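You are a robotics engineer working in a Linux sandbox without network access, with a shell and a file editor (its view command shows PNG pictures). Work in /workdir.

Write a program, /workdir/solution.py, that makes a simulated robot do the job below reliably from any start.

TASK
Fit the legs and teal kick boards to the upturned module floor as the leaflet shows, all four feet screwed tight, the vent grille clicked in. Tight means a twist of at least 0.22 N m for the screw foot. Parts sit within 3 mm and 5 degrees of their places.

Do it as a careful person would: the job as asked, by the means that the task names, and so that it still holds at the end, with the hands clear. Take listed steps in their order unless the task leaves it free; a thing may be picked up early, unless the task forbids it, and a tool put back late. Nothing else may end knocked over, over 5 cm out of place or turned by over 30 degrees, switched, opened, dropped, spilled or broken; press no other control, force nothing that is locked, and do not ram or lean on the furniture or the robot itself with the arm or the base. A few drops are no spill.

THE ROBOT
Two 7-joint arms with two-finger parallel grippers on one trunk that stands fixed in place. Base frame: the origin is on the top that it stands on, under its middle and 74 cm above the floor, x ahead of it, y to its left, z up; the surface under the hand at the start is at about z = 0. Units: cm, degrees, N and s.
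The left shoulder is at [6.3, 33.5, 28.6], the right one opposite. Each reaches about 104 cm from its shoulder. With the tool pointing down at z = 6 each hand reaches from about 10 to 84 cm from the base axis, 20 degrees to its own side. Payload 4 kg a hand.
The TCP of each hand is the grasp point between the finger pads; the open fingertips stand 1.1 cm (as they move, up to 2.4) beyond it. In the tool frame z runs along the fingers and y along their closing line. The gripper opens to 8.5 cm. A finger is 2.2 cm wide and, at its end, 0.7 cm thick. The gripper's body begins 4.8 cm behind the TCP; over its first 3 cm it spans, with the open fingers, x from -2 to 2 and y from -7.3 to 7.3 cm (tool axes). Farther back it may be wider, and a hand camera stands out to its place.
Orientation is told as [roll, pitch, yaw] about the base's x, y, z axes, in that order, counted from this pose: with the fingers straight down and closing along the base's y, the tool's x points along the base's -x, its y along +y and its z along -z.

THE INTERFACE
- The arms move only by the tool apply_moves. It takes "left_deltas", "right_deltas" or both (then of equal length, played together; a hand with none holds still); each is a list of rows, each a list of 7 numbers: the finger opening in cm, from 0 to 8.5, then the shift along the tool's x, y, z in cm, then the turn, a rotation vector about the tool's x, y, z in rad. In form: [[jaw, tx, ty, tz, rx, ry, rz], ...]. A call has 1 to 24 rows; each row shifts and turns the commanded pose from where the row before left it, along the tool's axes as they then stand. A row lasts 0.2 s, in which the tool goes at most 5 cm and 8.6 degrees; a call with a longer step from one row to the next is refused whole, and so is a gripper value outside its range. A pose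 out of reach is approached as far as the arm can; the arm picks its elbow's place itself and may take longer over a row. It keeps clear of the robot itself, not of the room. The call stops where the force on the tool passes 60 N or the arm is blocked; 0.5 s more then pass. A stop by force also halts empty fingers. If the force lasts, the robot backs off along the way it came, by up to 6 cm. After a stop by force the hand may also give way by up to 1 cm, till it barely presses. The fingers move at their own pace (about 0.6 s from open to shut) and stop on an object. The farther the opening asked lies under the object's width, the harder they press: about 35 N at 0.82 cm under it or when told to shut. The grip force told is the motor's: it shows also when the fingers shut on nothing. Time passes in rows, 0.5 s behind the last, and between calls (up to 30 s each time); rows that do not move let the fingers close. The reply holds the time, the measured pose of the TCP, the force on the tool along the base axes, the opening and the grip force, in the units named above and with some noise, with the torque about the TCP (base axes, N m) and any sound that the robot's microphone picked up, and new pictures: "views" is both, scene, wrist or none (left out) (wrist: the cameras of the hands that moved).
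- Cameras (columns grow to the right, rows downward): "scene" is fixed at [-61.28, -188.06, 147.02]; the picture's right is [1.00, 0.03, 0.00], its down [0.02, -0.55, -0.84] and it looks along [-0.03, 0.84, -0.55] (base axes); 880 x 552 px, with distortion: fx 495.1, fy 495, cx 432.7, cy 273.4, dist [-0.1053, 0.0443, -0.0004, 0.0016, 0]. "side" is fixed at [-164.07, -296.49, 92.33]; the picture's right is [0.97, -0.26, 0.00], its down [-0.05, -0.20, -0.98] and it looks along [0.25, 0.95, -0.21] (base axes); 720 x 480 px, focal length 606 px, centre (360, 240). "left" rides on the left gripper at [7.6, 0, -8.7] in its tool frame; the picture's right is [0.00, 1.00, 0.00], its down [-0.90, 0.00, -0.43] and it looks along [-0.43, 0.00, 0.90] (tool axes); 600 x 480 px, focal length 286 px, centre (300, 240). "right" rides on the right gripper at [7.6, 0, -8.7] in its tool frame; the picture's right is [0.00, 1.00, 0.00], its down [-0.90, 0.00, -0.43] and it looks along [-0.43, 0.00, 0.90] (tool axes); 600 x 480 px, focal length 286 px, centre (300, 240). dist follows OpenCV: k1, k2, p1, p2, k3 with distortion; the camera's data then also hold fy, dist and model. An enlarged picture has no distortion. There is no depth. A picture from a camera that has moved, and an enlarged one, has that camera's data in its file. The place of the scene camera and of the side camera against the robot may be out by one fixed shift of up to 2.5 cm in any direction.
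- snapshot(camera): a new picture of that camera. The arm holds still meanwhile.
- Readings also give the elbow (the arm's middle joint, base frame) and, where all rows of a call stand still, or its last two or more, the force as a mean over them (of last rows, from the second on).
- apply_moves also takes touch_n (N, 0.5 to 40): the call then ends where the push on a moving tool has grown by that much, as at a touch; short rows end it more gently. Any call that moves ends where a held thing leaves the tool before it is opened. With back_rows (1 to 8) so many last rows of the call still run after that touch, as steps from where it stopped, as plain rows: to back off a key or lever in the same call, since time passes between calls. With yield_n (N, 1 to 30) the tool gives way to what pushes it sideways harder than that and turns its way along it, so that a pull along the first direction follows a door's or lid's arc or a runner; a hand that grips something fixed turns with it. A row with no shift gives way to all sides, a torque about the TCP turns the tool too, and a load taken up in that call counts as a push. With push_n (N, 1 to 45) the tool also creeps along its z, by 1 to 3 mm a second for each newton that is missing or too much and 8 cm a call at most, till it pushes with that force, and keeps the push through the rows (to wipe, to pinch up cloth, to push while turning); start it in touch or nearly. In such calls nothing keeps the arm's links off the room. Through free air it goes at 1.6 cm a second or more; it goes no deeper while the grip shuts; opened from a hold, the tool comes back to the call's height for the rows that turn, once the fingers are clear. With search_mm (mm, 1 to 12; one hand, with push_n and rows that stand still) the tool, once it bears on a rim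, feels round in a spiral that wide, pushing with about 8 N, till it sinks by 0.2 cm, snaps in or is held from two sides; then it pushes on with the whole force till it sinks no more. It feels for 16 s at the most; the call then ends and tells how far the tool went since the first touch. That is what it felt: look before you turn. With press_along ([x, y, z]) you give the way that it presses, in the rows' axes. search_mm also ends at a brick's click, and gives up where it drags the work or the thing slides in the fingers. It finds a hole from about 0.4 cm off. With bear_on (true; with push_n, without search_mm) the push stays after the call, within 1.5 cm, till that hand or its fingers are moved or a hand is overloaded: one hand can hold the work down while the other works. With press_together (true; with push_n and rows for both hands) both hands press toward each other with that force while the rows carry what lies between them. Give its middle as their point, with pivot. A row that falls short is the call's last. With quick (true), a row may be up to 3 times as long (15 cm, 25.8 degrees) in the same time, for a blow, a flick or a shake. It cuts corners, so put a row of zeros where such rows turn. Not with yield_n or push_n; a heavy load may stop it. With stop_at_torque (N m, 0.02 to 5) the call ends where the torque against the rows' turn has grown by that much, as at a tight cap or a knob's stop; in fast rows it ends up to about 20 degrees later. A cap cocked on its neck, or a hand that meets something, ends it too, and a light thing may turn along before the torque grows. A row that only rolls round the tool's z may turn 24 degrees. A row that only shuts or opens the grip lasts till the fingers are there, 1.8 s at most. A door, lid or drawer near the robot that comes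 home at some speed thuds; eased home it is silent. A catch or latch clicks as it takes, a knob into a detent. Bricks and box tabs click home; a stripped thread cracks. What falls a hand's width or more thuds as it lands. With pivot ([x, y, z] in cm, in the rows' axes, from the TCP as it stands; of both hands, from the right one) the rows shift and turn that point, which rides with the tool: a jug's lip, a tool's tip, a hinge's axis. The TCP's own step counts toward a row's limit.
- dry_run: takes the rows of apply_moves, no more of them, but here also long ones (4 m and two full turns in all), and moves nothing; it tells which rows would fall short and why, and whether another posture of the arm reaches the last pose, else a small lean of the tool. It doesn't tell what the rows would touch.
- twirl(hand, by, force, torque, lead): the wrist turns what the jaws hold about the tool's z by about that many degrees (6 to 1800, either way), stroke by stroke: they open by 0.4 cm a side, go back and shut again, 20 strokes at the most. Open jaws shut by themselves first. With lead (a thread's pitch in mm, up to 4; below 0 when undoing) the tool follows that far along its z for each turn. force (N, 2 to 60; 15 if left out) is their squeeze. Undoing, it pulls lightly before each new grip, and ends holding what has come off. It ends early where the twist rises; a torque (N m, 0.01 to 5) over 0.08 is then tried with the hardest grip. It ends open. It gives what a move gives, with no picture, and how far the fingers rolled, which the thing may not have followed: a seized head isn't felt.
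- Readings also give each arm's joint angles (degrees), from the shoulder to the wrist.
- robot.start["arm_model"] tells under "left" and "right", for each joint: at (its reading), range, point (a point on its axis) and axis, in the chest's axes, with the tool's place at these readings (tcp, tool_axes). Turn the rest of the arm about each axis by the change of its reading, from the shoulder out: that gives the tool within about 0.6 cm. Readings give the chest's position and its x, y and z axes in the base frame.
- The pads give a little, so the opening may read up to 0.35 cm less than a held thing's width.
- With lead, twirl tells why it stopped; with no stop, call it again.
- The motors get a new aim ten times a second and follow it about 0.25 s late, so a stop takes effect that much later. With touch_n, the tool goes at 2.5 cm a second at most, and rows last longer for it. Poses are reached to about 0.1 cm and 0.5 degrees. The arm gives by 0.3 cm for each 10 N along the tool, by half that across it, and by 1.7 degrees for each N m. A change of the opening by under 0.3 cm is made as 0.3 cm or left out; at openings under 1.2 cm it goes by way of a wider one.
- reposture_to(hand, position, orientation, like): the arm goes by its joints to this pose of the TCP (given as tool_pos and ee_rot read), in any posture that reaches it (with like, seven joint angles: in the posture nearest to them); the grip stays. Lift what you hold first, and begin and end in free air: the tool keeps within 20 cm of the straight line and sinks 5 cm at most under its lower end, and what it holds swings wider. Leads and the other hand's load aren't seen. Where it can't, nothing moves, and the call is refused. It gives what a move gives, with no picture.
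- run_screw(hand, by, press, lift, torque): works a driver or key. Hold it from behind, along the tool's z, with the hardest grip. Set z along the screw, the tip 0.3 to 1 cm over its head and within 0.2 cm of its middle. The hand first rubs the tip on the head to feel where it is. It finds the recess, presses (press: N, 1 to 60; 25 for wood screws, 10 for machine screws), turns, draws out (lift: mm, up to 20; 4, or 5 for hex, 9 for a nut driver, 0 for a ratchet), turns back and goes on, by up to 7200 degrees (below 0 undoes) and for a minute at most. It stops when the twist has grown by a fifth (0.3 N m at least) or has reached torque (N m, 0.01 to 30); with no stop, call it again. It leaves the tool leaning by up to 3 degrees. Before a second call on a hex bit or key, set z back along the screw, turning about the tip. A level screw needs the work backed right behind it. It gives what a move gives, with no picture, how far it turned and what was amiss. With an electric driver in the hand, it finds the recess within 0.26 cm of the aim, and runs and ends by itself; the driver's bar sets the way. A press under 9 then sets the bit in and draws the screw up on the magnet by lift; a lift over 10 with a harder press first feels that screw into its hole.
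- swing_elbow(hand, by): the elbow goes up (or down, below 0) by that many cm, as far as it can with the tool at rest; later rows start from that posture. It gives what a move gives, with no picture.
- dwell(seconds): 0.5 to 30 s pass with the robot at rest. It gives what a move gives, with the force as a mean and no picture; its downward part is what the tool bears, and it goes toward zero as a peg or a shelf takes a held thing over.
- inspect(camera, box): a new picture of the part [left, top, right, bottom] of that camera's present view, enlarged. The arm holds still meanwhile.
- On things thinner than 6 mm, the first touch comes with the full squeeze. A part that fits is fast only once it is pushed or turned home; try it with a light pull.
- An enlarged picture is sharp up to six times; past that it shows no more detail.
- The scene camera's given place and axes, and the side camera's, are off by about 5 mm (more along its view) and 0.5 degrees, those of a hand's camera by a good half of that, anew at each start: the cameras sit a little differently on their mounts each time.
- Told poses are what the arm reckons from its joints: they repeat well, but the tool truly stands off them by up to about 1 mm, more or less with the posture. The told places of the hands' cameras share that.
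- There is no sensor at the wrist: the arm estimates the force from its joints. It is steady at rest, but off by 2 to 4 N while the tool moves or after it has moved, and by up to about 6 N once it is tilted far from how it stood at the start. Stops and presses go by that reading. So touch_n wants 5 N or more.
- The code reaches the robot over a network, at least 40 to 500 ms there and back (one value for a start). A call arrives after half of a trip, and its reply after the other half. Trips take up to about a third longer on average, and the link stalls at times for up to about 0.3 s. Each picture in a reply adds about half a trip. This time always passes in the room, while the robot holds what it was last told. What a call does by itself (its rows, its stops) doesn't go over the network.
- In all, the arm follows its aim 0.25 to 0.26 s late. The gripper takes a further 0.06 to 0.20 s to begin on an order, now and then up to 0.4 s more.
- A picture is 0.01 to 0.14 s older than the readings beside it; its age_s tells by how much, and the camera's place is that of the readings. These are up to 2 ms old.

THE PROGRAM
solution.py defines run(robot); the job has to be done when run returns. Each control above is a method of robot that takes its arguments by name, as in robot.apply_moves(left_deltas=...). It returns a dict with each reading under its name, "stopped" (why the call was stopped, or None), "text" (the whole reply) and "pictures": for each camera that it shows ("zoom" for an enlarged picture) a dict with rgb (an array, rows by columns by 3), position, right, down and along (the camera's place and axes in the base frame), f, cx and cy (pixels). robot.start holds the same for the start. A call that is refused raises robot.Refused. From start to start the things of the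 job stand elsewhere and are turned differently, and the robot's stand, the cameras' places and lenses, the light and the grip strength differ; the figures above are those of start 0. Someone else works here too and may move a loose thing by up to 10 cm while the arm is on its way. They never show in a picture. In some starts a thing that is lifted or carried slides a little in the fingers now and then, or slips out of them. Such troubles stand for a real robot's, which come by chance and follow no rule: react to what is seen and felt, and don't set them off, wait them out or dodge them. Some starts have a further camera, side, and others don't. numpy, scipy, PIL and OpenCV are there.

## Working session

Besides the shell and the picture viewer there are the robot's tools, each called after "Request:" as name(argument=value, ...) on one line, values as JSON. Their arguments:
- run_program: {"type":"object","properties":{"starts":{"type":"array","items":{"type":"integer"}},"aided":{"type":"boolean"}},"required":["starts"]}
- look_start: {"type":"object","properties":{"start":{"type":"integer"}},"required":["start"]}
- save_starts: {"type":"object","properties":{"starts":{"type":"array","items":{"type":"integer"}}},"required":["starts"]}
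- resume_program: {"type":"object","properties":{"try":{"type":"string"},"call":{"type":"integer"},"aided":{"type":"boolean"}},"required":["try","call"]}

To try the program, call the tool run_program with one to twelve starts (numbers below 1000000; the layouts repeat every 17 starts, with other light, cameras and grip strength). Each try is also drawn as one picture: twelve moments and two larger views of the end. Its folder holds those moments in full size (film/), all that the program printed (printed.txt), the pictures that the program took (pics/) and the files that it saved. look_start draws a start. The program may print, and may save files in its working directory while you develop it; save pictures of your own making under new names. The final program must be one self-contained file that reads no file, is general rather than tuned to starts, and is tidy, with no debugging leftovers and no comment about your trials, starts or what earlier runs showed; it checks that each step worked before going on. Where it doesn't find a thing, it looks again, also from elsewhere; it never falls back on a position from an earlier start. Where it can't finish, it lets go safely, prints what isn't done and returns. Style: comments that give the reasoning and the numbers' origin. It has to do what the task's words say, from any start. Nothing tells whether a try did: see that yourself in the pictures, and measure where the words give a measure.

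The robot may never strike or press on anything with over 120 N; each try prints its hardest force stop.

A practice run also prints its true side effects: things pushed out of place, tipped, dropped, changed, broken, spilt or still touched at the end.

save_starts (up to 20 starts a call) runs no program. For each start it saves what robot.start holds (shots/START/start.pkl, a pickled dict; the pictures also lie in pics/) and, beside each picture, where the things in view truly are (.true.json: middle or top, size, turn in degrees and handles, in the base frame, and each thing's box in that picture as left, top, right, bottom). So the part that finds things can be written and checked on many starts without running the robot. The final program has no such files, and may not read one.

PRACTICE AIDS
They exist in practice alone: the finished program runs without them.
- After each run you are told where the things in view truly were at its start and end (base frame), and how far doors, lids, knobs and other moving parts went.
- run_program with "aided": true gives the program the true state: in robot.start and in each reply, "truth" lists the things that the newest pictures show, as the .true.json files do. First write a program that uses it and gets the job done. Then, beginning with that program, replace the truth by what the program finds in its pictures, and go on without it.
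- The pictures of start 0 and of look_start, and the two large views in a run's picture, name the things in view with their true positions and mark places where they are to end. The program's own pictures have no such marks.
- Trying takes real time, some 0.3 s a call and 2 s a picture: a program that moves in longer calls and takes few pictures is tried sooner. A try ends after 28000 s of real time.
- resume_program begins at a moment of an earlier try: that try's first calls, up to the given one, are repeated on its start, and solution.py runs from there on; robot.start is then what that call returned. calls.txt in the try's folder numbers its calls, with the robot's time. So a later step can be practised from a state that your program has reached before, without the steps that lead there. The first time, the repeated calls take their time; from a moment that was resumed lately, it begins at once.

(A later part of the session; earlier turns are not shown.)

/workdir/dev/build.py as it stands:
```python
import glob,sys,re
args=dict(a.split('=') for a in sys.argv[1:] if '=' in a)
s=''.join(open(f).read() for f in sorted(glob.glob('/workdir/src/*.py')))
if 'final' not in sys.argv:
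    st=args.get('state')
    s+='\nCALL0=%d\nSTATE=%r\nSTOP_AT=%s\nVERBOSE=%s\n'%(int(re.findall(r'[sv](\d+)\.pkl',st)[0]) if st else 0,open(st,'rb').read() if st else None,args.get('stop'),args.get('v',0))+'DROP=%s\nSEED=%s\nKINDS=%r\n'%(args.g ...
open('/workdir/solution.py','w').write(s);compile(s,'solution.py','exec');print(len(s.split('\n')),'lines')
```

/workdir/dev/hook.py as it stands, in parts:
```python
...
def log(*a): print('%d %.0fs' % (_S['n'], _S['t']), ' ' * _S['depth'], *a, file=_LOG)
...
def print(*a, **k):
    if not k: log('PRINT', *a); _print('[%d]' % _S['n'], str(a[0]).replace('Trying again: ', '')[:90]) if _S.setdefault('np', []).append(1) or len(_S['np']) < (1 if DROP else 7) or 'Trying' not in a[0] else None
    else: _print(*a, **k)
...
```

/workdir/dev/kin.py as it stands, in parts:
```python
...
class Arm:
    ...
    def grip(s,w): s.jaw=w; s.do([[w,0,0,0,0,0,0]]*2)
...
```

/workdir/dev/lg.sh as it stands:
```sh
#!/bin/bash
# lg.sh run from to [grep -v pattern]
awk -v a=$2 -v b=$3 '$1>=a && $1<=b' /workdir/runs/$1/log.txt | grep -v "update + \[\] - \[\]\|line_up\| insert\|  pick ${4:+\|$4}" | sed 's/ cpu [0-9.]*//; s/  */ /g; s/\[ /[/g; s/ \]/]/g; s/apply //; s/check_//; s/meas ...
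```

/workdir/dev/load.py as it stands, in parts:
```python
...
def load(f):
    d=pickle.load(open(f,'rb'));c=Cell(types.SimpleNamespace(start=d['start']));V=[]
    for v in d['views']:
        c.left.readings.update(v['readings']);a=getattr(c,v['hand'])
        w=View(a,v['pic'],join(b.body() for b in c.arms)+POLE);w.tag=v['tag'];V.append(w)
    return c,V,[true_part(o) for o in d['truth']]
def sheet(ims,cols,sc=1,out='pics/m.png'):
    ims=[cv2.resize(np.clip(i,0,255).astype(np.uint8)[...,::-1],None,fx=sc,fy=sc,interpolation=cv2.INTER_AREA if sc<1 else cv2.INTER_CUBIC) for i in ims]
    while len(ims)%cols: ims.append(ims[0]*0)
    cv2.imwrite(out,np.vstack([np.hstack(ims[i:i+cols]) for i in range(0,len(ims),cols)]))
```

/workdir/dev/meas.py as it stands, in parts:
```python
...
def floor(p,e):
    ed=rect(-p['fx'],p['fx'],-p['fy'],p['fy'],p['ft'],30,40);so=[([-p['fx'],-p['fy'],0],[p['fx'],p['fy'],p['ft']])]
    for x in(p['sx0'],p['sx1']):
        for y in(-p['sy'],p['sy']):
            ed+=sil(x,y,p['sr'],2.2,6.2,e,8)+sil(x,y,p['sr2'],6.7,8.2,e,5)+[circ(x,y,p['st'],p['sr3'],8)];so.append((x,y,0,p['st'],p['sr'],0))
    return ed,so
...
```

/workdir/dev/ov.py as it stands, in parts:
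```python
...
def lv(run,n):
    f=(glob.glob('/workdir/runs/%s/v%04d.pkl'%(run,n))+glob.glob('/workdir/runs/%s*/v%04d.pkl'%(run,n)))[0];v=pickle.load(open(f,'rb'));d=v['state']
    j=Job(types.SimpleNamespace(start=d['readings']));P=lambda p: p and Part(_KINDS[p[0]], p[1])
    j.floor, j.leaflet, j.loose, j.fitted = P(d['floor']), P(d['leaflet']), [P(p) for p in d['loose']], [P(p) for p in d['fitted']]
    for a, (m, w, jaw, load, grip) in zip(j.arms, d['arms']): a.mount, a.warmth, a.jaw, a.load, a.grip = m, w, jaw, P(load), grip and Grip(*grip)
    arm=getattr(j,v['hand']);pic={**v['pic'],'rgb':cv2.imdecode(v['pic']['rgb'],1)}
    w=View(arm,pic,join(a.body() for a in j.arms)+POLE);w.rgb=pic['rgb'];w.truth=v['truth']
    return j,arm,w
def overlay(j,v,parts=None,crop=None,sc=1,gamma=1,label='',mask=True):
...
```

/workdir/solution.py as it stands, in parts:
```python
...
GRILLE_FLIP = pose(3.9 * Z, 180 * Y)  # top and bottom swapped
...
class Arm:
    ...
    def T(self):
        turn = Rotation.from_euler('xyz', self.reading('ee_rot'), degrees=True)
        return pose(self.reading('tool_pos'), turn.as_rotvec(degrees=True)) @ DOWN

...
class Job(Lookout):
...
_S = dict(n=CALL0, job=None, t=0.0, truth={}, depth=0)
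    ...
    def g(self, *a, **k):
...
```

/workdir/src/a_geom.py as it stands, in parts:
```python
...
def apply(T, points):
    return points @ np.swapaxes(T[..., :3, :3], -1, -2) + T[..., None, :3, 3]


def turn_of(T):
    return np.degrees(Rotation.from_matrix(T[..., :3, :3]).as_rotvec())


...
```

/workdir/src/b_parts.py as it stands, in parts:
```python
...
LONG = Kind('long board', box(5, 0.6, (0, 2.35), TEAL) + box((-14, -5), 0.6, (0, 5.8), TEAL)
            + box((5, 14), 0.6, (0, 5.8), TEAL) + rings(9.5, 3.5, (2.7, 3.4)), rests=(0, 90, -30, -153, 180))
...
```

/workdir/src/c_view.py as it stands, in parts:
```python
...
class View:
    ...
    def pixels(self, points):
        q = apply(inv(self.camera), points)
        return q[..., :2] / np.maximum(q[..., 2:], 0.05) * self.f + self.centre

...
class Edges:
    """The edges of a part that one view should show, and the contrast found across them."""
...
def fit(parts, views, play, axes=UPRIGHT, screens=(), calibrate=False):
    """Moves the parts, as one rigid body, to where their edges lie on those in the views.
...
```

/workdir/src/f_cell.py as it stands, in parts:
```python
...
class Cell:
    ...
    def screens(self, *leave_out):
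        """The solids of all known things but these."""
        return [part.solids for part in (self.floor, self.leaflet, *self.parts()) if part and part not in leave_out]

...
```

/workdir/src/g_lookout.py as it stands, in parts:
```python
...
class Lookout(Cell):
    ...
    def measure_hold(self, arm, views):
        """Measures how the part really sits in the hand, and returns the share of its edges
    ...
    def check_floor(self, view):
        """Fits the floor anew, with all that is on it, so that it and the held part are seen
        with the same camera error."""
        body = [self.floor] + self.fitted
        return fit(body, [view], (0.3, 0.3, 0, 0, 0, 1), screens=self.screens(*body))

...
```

```bash
cd /workdir; W=190 dev/lg.sh 036_start306 402 473 "travel\|floor\|twirl" | head -30; ls runs/035_start306/s*.pkl | tail -1; S=$(ls runs/035_start306/s*.pkl | tail -1); python dev/build.py state=$S; cat >> solution.py <<'E'
_t=Job.turn_right_way_up
def _wrong(s,g):
    _t(s,g)
    if not _S.get('w'): g.T=g.T@GRILLE_FLIP;_S['w']=1
Job.turn_right_way_up=_wrong
E
```

```text
402 0s === fit_part grille
404 1646s hold m 0.89 d [-0.25 0.06 0.38] [0.09 -3.5 -0.18] at [23.11 -4.71 12.18]
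408 1651s hold m 0.84 d [0. -0. -0.01] [0.02 0.08 0.02] at [23.07 -4.91 10.19]
412 1658s . l 19 {'touch_n': 8.0} [23.16 -4.14 10.43] F [-0.1 0. 0.6] w 1.79 stopped in row 11 (left hand): the force on the tool changed by as much as was asked; the commanded pose now l 
413 1660s . l 11 {'touch_n': 8.0} [23.17 -4.16 10.37] F [0.4 0.1 1.3] w 1.79 stopped in row 3 (left hand): the force on the tool changed by as much as was asked; the commanded pose now li 
414 1665s . l 2 {'push_n': 8.0, 'search_mm': 3} [23.12 -3.92 9.19] F [0.5 0.9 1.] w 1.79 stopped in row 2 (left hand): it sank and bears again, or is held from two sides; the commanded pose 
415 1667s . l 7 {'touch_n': 8.0} [23.16 -3.99 9.01] F [-0.9 -0.1 0.9] w 1.79 stopped in row 4 (left hand): the force on the tool changed by as much as was asked; the commanded pose now li 
416 1669s . l 6 {'touch_n': 8.0} [23.19 -3.97 8.96] F [0.2 0.4 1.5] w 1.79 stopped in row 4 (left hand): the force on the tool changed by as much as was asked; the commanded pose now li 
417 1670s hold m 0.71 d [0.04 -0.06 0.07] [-0.01 0.75 -0.48] at [23.19 -5.2 6.98]
418 1672s click left grille
424 1680s . l 10 {'touch_n': 8.0} [23.23 -4.92 12.05] F [-0.4 -1. 2.5] w 0.0 stopped in row 5 (left hand): the force on the tool changed by as much as was asked; the commanded pose now li 
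425 1683s . l 24 {'touch_n': 20} [23.24 -4.93 12.04] F [-0.3 -1.8 2.6] w 0.0 stopped in row 9 (left hand): the force on the tool changed by as much as was asked; the commanded pose now li 
426 1686s . l 24 {'touch_n': 30} [23.28 -4.96 12.05] F [-0.8 0. 3.9] w 0.0 stopped in row 13 (left hand): the force on the tool changed by as much as was asked; the commanded pose now l 
427 1691s . l 24 {'touch_n': 40} [23.21 -4.88 12.01] F [-1. 1. 4.] w 0.0 stopped in row 16 (left hand): the force on the tool changed by as much as was asked; the commanded pose now l 
429 1694s PRINT Trying again: the grille did not click in.
437 1722s recognise grille [23.1 -4.9 7.6] 3 (array([23.14, -5.41, 7.32]), array([0.36, 0.01, 0.93]))
437 1722s choose [23.14 -5.41 7.32] right grip [0. 0. 3.64] [0. 0. -1.] q [67. 35. 108. -10. 56. -16.]
441 1745s confirm 0.91 [0.02 -0.04 -0.]
443 1750s . r 9 {'touch_n': 10.0} [23.21 -4.8 8.89] F [-4.9 -1.2 -2.] w 3.8 
446 1753s hold m 0.75 d [-0.24 -0.03 0.61] [0.23 4.17 0.1] at [23.16 -5.86 14.86]
448 1757s hold m 0.82 d [0.03 0. 0.03] [0.11 -2.01 -0.17] at [23.13 -4.89 12.51]
452 1762s hold m 0.89 d [0.01 -0.01 0.] [0.01 -1.34 -0.08] at [23.13 -4.98 10.25]
456 1767s hold m 0.89 d [-0. 0.01 -0.] [0.01 -0.38 0.03] at [23.14 -5.05 10.3]
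458 1772s . r 19 {'touch_n': 8.0} [23.15 -4.89 10.7] F [-1. -0.4 -1.8] w 1.79 stopped in row 9 (right hand): the force on the tool changed by as much as was asked; the commanded pose now l 
459 1775s . r 11 {'touch_n': 8.0} [23.12 -4.85 7.99] F [-3.1 0.2 -0.9] w 1.79 
460 1776s hold m 0.82 d [0.01 -0.01 -0.03] [0.07 -0.07 -0.06] at [23.11 -5.07 5.72]
461 1778s click right grille
467 1787s . r 10 {'touch_n': 8.0} [23.09 -4.99 10.09] F [-2.8 1.1 -0.1] w 0.0 stopped in row 10 (right hand): the force on the tool changed by as much as was asked; the commanded pose now 
468 1790s . r 14 {'touch_n': 20} [23.1 -4.95 10.01] F [-1.7 0.8 -1.1] w 0.0 stopped in row 9 (right hand): the force on the tool changed by as much as was asked; the commanded pose now l hea
472 1796s in_place grille True [-0. -0.03 -0.15 0.65]
runs/035_start306/s0373.pkl
1908 lines
```

```bash
cd /workdir && python - <<'E'
import sys
sys.argv=['x'];__name__='x'
exec(open('/workdir/dev/ov.py').read())
r=pickle.load(open('runs/036_start306/r0437.pkl','rb'));ims=[]
for k in [408,417]+r['views']+[460]:
    j,a,v=lv('036_start306',k);c=j.floor.T[:3,3]+[-9.3,0,7]
    x,y=np.clip(v.pixels(c[None])[0].astype(int),(130,120),(470,360))
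    ims.append(overlay(j,v,None if k in(408,417,460) else [],crop=(x-130,y-120,x+130,y+120),sc=2,label=str(k),mask=False,gamma=0.7))
sheet(ims,3)
E
```

```text
(no output)
```

View /workdir/pics/m.png

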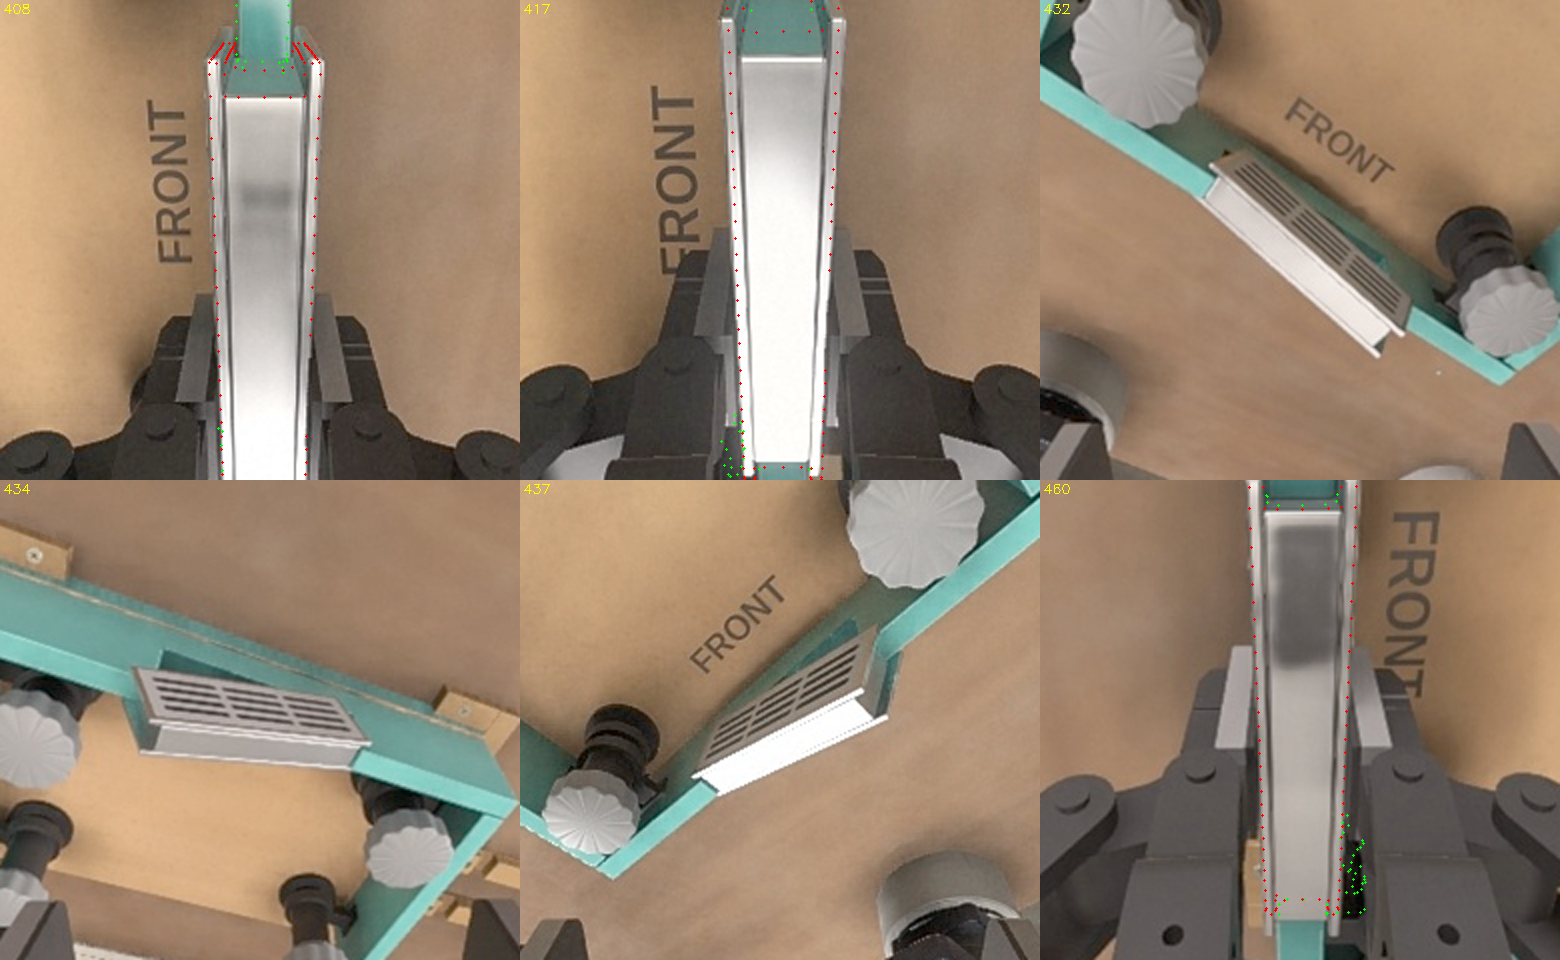

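```bash
cd /workdir && cat > dev/gr.py <<'E'
import sys,re
_a=sys.argv[1:];sys.argv=['x'];__name__='x'
exec(open('/workdir/dev/ov.py').read())
for f in sorted(sum((glob.glob('/workdir/runs/%s*/log.txt'%r) for r in _a),[])):
    run=f.split('/')[-2];L=open(f).read().split('\n');g=False
    for i,l in enumerate(L):
        if '=== fit_part' in l: g='grille' in l
        if g and ' check_floor ' in l and "'touch_n': 8" in L[i+1]+L[i+2] and 'in_place' not in L[i+1]:
            n=int(l.split()[0]);j,a,v=lv(run,n)
            if not a.load: continue
            j.measure_hold(a,[v]);j.check_floor(v);b=[p for p in j.fitted if p.kind is LONG][0];T=b.T
            m=fit([b],[v],(0,.25,0,0,0,1.5),b.T,j.screens(b));D=inv(T)@b.T
            nx=[x for x in L[i+1:i+4] if 'touch_n' in x][0]
            e=Edges(a.load,v,j.screens(a.load));xs=apply(inv(a.load.T),e.points)[:,0]
            print(run[:3],run[9:],n,a.name[0],'board dy %.2f yaw %.2f m %.2f'%(D[1,3],turn_of(D)[2],m),'grip',a.grip.T[:3,3],'lean %.0f'%np.degrees(np.arcsin(a.T[2,0])),'seen x %.1f %.1f'%(xs.min(),xs.max()),'STOP '+nx.split('} ')[1][:22] if 'stopped in row' in nx else 'ok')
E
python dev/gr.py 023 028 03
```

```text
023 13 396 r board dy -0.03 yaw 0.20 m 0.73 grip [0.9  0.05 4.  ] lean -3 seen x -5.5 5.5 ok
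023 2 393 r board dy 0.04 yaw 0.18 m 0.69 grip [-1.3  -0.02  4.1 ] lean 21 seen x -5.5 5.5 STOP [23.33 23.54  9.35] F 
023 7 383 r board dy 0.02 yaw 0.09 m 0.69 grip [ 1.12 -0.01  4.23] lean -1 seen x -5.5 5.5 ok
023 8 388 l board dy 0.08 yaw -0.47 m 0.91 grip [-1.22 -0.01  3.62] lean 0 seen x -5.5 3.9 ok
028 205 690 r board dy -0.01 yaw -0.02 m 0.81 grip [0.16 0.02 3.77] lean 0 seen x -5.5 5.5 STOP [23.11 15.19 10.48] F 
033 203 768 l board dy -0.04 yaw 0.23 m 0.81 grip [-0.92 -0.01  3.89] lean 0 seen x -5.5 4.3 ok
034 203 667 l board dy 0.01 yaw -0.41 m 0.56 grip [ 0.8  -0.04  3.7 ] lean 1 seen x -5.5 5.5 STOP [23.21 -4.21 10.52] F 
035 300 389 l board dy -0.01 yaw -0.22 m 0.66 grip [ 0.83 -0.02  3.88] lean 1 seen x -5.5 5.5 ok
035 301 405 l board dy 0.00 yaw -0.02 m 0.89 grip [-1.36  0.03  3.93] lean -15 seen x -5.5 5.5 ok
035 302 479 r board dy 0.04 yaw 0.45 m 0.77 grip [ 1.11 -0.02  4.52] lean -6 seen x -5.5 5.5 ok
035 303 445 l board dy -0.02 yaw 0.08 m 0.65 grip [ 0.75 -0.    3.67] lean 2 seen x -5.5 5.5 STOP [23.21 -4.25 10.19] F 
035 303 461 l board dy 0.01 yaw -0.11 m 0.62 grip [-0.35 -0.01  3.45] lean -8 seen x -5.5 5.5 STOP [23.26 -5.3  10.1 ] F 
035 303 477 l board dy -0.04 yaw 0.30 m 0.72 grip [-0.02 -0.01  2.88] lean -25 seen x -5.5 5.5 ok
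035 304 390 l board dy -0.04 yaw 0.22 m 0.81 grip [ 0.59 -0.05  3.66] lean -1 seen x -5.5 5.5 STOP [ 23.1  -24.64  10.41]
035 304 410 l board dy -0.05 yaw 0.36 m 0.78 grip [ 0.41 -0.06  3.69] lean -5 seen x -5.5 5.5 ok
035 305 396 l board dy -0.01 yaw -0.07 m 0.91 grip [1.04 0.04 3.62] lean -1 seen x -5.5 5.5 ok
035 306 406 l board dy -0.04 yaw -0.32 m 0.68 grip [ 0.87 -0.03  4.03] lean 4 seen x -5.5 5.5 STOP [23.11 -4.14 10.47] F 
035 306 422 l board dy -0.01 yaw -0.20 m 0.64 grip [0.73 0.01 4.23] lean 2 seen x -5.5 5.5 STOP [23.19 -4.21  9.92] F 
035 306 462 r board dy -0.03 yaw -0.23 m 0.94 grip [ 0.4  -0.07  3.91] lean -14 seen x -5.5 5.5 ok
035 307 392 r board dy 0.01 yaw 0.04 m 0.72 grip [0.01 0.03 3.72] lean 1 seen x -5.5 5.5 ok
035 308 419 r board dy -0.08 yaw 0.17 m 0.74 grip [-1.1  -0.04  4.74] lean 9 seen x -5.5 5.5 STOP [23.16 23.88  9.83] F 
035 309 385 l board dy -0.01 yaw 0.16 m 0.82 grip [-1.28  0.04  3.96] lean -15 seen x -5.5 5.5 ok
035 310 421 l board dy -0.14 yaw 0.30 m 0.52 grip [ 0.79 -0.04  3.77] lean 0 seen x -5.5 5.5 ok
035 311 412 l board dy 0.06 yaw -0.06 m 0.82 grip [-0.15  0.01  4.45] lean -1 seen x -5.5 5.5 ok
036 306 408 l board dy -0.06 yaw -0.25 m 0.70 grip [ 0.86 -0.04  4.04] lean 4 seen x -5.5 5.5 STOP [23.16 -4.14 10.43] F 
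036 306 456 r board dy -0.07 yaw -0.60 m 0.63 grip [-0.22  0.01  4.28] lean -1 seen x -5.5 5.5 STOP [23.15 -4.89 10.7 ] F 
```

```bash
cd /workdir; wc -l src/*; cat src/h_job.py
```

```text
  183 src/a_geom.py
  123 src/b_parts.py
  417 src/c_view.py
  187 src/d_arm.py
   65 src/e_grips.py
  324 src/f_cell.py
  192 src/g_lookout.py
  290 src/h_job.py
 1781 total


# ----------------------------------------------------------------------------- the job

TOUCH = 8.0  # N; the force reading is off by up to 4 N while the arm moves
CREEP = 0.25  # cm a row where the part may meet something: the stop's delay then adds under 10 N
PITCH = 1.25  # mm, measured on a foot as it goes down
TIGHT = 0.65  # N m; the 0.22 asked for, with room for the twist reading's error of 0.3
ATTEMPTS = 24  # steps for one part: two if all goes well, up to six after each fall
SQUARE = min(GRIPS[FOOT], key=lambda grip: grip.cost)


class Job(Lookout):

    def __init__(self, robot):
        super().__init__(robot)
        self.examined = None  # the grille, once it is known which way up it lies
        self.choice = None  # part, arm and grip of the last pick
        self.flaws = []  # what is left undone

    def pick(self, parts):
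        """Takes up one of these parts. Best is a grip that fits it at once, next one from
        which the other hand can take it, and last one that brings it into the open."""
        kind = parts[0].kind
        if kind is GRILLE and abs(parts[0].T[2, 2]) < 0.5 and parts[0] is not self.examined:
            self.turn_right_way_up(parts[0])
            self.examined = parts[0]
        chosen = self.choose(parts, (self.seating, self.passing, self.standing, self.staging))
        if chosen is None:
            for part in parts:
                part.doubtful = True
            self.drag(parts)
            raise Setback(f'no hand can get at the {kind.name}', parts[0].middle)
        part, arm, grip, part.T = chosen
        self.choice = part, arm, grip
        self.park(self.other(arm))
        arm.set_jaw(grip.opening)
        self.travel(arm, part.T @ grip.T @ pose(-STAND_OFF * Z))
        view = self.look(arm)
        self.confirm(part, view)
        self.update([view])
        if part not in self.loose or not self.take(arm, part, grip):
            raise Setback(f'the fingers missed the {kind.name}', part.middle)
        self.loose.remove(part)
        arm.rise(8)
        self.measure_hold(arm, [self.look(arm)])

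    def drag(self, parts):
        """Drags one of these parts toward the open, with the shut fingertips on its top."""
        way = self.dragging(parts)
        if way:
            arm, T, shift = way
            self.park(self.other(arm))
            self.travel(arm, pose(STAND_OFF * Z) @ T)
            arm.set_jaw(0.0)
            arm.line(pose(Z) @ T)
            arm.line(pose(-Z) @ T, CREEP, touch_n=TOUCH)
            arm.line(pose(shift - 0.25 * Z) @ arm.T, 0.5, touch_n=TOUCH + 10)
            arm.rise(STAND_OFF)

    def take(self, arm, part, grip):
        """Moves in from the stand-off and shuts the fingers; backs off if that fails."""
        goal = part.T @ grip.T
        arm.line(goal @ pose(-0.7 * STAND_OFF * Z))
        for force in (TOUCH + 2, TOUCH + 6):  # the lighter touch is now and then a false one
            if gap(arm.T, goal)[0] > 0.25:
                arm.line(goal, 0.5, touch_n=force)
        if gap(arm.T, goal)[0] < 0.3 and arm.close(part, grip):
            return True
        arm.back_off(STAND_OFF)
        return False

    def pass_over(self, giver, meeting, grip):
        """Passes the giver's part to the other hand."""
        taker, part = self.other(giver), giver.load
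        self.park(taker)
        self.travel(giver, meeting @ giver.grip.T)
        taker.set_jaw(grip.opening)
        self.travel(taker, meeting @ grip.T @ pose(-STAND_OFF * Z))
        self.check_hold(giver, [self.look(giver), self.look(taker)])
        if not self.take(taker, part, grip):
            raise Setback(f'the {taker.name} hand missed the {part.kind.name}')
        giver.release()
        giver.back_off(STAND_OFF + 2)
        self.measure_hold(taker, [self.look(taker), self.look(giver)])

    def set_down(self, arm, place):
        """Puts the held part on the bench."""
        part = arm.load
        self.park(self.other(arm))
        self.travel(arm, pose(8 * Z) @ place @ arm.grip.T)
        view = self.look(arm)
        self.check_hold(arm, [view])
        self.update([view])
        arm.line(pose(2 * Z) @ place @ arm.grip.T, 0.5, touch_n=TOUCH + 4)
        self.lower(arm, place[2, 3] - 0.05)
        if part.T[2, 3] > place[2, 3] + 1:
            arm.rise(8)
            raise Setback(f'something is in the way of the {part.kind.name}')
        arm.release()
        part.T = part.kind.grounded(place, 0)
        self.loose.append(part)
        arm.back_off(STAND_OFF)

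    def line_up(self, arm, local):
        """Brings the held part just over its place, which is given in the floor's frame. Part
        and floor are measured in the same picture, till one shows that nothing is left to correct."""
        above = pose((PLACES[arm.load.kind][1] + 0.7) * Z)
        for _ in range(4):
            arm.settle(above @ self.floor.T @ local @ arm.grip.T)
            view = self.look(arm)
            self.check_hold(arm, [view])
            self.check_floor(view)
            if (np.array(gap(arm.load.T, above @ self.floor.T @ local)) < (0.15, 1.5)).all():
                break
        arm.settle(above @ self.floor.T @ local @ arm.grip.T)

    def lower(self, arm, height):
        """Lowers the held part straight down to this height, or till it meets something."""
        for _ in range(2):  # a touch stop is now and then a false one
            arm.line(pose((height - arm.load.T[2, 3]) * Z) @ arm.T, CREEP, touch_n=TOUCH)
            if arm.load.T[2, 3] < height + 0.3:
                return

    def insert(self, arm, place):
        """Lowers the held part into its place and lets go of it there."""
        part, kind = arm.load, arm.load.kind
        local, entry = inv(self.floor.T) @ place, PLACES[kind][1]
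        self.park(self.other(arm))
        self.travel(arm, pose((entry + 3) * Z) @ place @ arm.grip.T)
        self.check_hold(arm, [self.look(arm)])
        self.line_up(arm, local)
        # A foot sinks 0.4 cm on to its stud before the thread takes it.
        height = local[2, 3] + (entry - 0.4 if kind is FOOT else 0)
        # The grille is let go once it is halfway down its notch: held, it may wedge there.
        enough = height + (2 if kind is GRILLE else 0.35)
        self.lower(arm, height)
        if part.T[2, 3] > enough or kind is FOOT:  # on the stud's rim a foot stands too little higher to tell
            arm.play([UPRIGHT] * 2, push_n=TOUCH, search_mm=3, press_along=(arm.T[:3, :3].T @ -Z).tolist())
            self.lower(arm, height)
        self.measure_hold(arm, [self.look(arm)])
        reached = part.middle[2] - kind.middle[2]
        if reached > enough:
            arm.rise(height + entry + 3 - reached)
            raise Setback(f'the {kind.name} did not go in')
        if kind is FOOT:
            self.start_thread(arm)
        arm.release()
        part.T = self.floor.T @ local
        self.fitted.append(part)
        fast = kind is FOOT and self.tighten(arm, part) or kind is GRILLE and self.click(arm, part)
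        arm.back_off(STAND_OFF)
        self.verify(part, fast, self.look(arm))

    def verify(self, part, fast, view):
        """Checks a part that has just been fitted; if in doubt, from other sides too. One that is
        not in its place counts as loose again, unless a pull at it would lift the whole floor."""
        kind, found = part.kind, None
        for heading in (90, 270, None):
            if view:
                self.check_floor(view)
                good, seen = self.in_place(part, [view])
                if good and (fast or kind is not FOOT):
                    return
                found = seen or found
            view = heading and self.view_of(part.middle, heading + np.array([0, -45, 45]), 16)
        if fast:
            self.flaws.append(f'a {kind.name} is not seen in its place')
            return
        self.fitted.remove(part)
        if found:
            found.doubtful = True
            self.loose.append(found)
        raise Setback(f'the {kind.name} is not in its place', part.middle)

    def click(self, arm, grille):
        """Presses the grille home with the shut fingertips, no harder than it takes for its catch
        to be heard. One that will not go home counts as loose again."""
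        tools = grille.T @ GRILLE.symmetry @ tool_at(0, 0, 3.9 + fingertip(0), 0)
        home = tools[gap(arm.T, tools)[1].argmin()]
        arm.back_off(STAND_OFF)
        arm.set_jaw(0.0)
        arm.settle(pose(2.5 * Z) @ home)
        arm.line(home, CREEP, touch_n=TOUCH)
        arm.heard = ''
        for force in (20, 30, 40):
            arm.line(pose(-1.6 * Z) @ home, CREEP / 2, touch_n=force)
            if 'snap' in arm.heard or 'click' in arm.heard:
                break
        too_high = arm.T[2, 3] - home[2, 3]
        arm.rise(2)
        arm.set_jaw(OPEN)
        if too_high < 0.22 or 'snap' in arm.heard or 'click' in arm.heard:
            return True
        # Upside down it has no channel to take the board's edge, and stands 0.45 cm too high.
        grille.T, grille.doubtful = pose(too_high * Z) @ grille.T @ GRILLE_FLIP, too_high > 0.8
        self.fitted.remove(grille)
        self.loose.append(grille)
        raise Setback('the grille did not click in', grille.middle)

    def start_thread(self, arm):
        """Turns the foot in about its own axis, which need not be the tool's, under a light push."""
        step = inv(arm.T) @ arm.load.T @ spin(Z, -7) @ arm.grip.T
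        rows = int(np.clip((150 - arm.posture()[5]) / 7, 1, 24))
        arm.play([step] * rows, push_n=6)

    def tighten(self, arm, foot):
        """Screws the foot down till the twist stops it, and then once more to see that it holds.
        Tells whether it has stayed on its stud."""
        square = pose(0.55 * Z) @ foot.T @ FOOT.symmetry @ SQUARE.T
        arm.set_jaw(SQUARE.opening)
        arm.settle(square[gap(arm.T, square)[1].argmin()])
        for _ in range(6):
            reply = arm.call('twirl', hand=arm.name, by=1080, force=15, torque=TIGHT, lead=PITCH)
            arm.jaw = arm.width
            if arm.width < SQUARE.width - 0.6:
                return False
            if 'torque' in (reply['stopped'] or '') and abs(reply['fingers rolled']) < 20:
                return True
        self.flaws.append('a foot is not tight')
        return True

    def bring_on(self, arm, afresh):
        """Fits the held part if this grip can, else passes it to the other hand, else sets it
        down to be taken anew; with afresh, sets it down in any case."""
        if not afresh:
            _, place = self.seating(arm, arm.load, arm.grip)
            if place is not None:
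                return self.insert(arm, place)
            _, meeting, grip = self.passing(arm, arm.load, arm.grip)
            if meeting is not None:
                return self.pass_over(arm, meeting, grip)
        arm.load.doubtful = afresh
        self.failed.append(self.choice)
        self.set_down(arm, self.useful_place(arm))

    def fit_part(self, kind):
        """Fits one part of this kind, whatever it takes on the way."""
        goal, last_seen, mishaps, self.failed = len(self.fitted) + 1, self.floor.middle, 0, []
        for _ in range(ATTEMPTS):
            arm = next((arm for arm in self.arms if arm.load), None)
            if arm is None:
                self.search(kind, last_seen)
                parts, mishaps = [part for part in self.loose if part.kind is kind], 0
                if not parts:
                    raise Setback(f'a {kind.name} is nowhere to be found')
            try:
                self.bring_on(arm, afresh=mishaps > 2) if arm else self.pick(parts)
            except Setback as setback:
                print(f'Trying again: {setback}.')
                mishaps += 1
                if setback.spot is not None:
                    last_seen = setback.spot
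                if self.choice:
                    self.failed.append(self.choice)
            if len(self.fitted) == goal:
                return
        raise Setback(f'a {kind.name} could not be fitted')

    def clear_away(self):
        """Puts down what a hand still holds, and parks both."""
        for arm in self.arms:
            for _ in range(3):
                with suppress(Setback):
                    if arm.load:
                        self.set_down(arm, self.useful_place(arm))
            with suppress(Setback):
                if arm.load:  # then gently on to whatever is under it
                    self.lower(arm, 0)
                    arm.release()
                    arm.back_off(STAND_OFF)
        for arm in self.arms:
            with suppress(Setback):
                self.park(arm)


def run(robot):
    job = Job(robot)
    try:
        job.survey()
        for kind, count in KIT.items():
            for _ in range(count):
                job.fit_part(kind)
    except Setback as setback:
        done = [part.kind for part in job.fitted]
        left = ', '.join(f'{count - done.count(kind)} x {kind.name}' for kind, count in KIT.items() if done.count(kind) < count)
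        job.flaws.append(f'{setback}; still to be fitted: {left}')
    if job.floor:
        job.clear_away()
    print('Not done: ' + '; '.join(job.flaws) if job.flaws else 'Done: legs, kick boards, feet and grille are fitted.')
```

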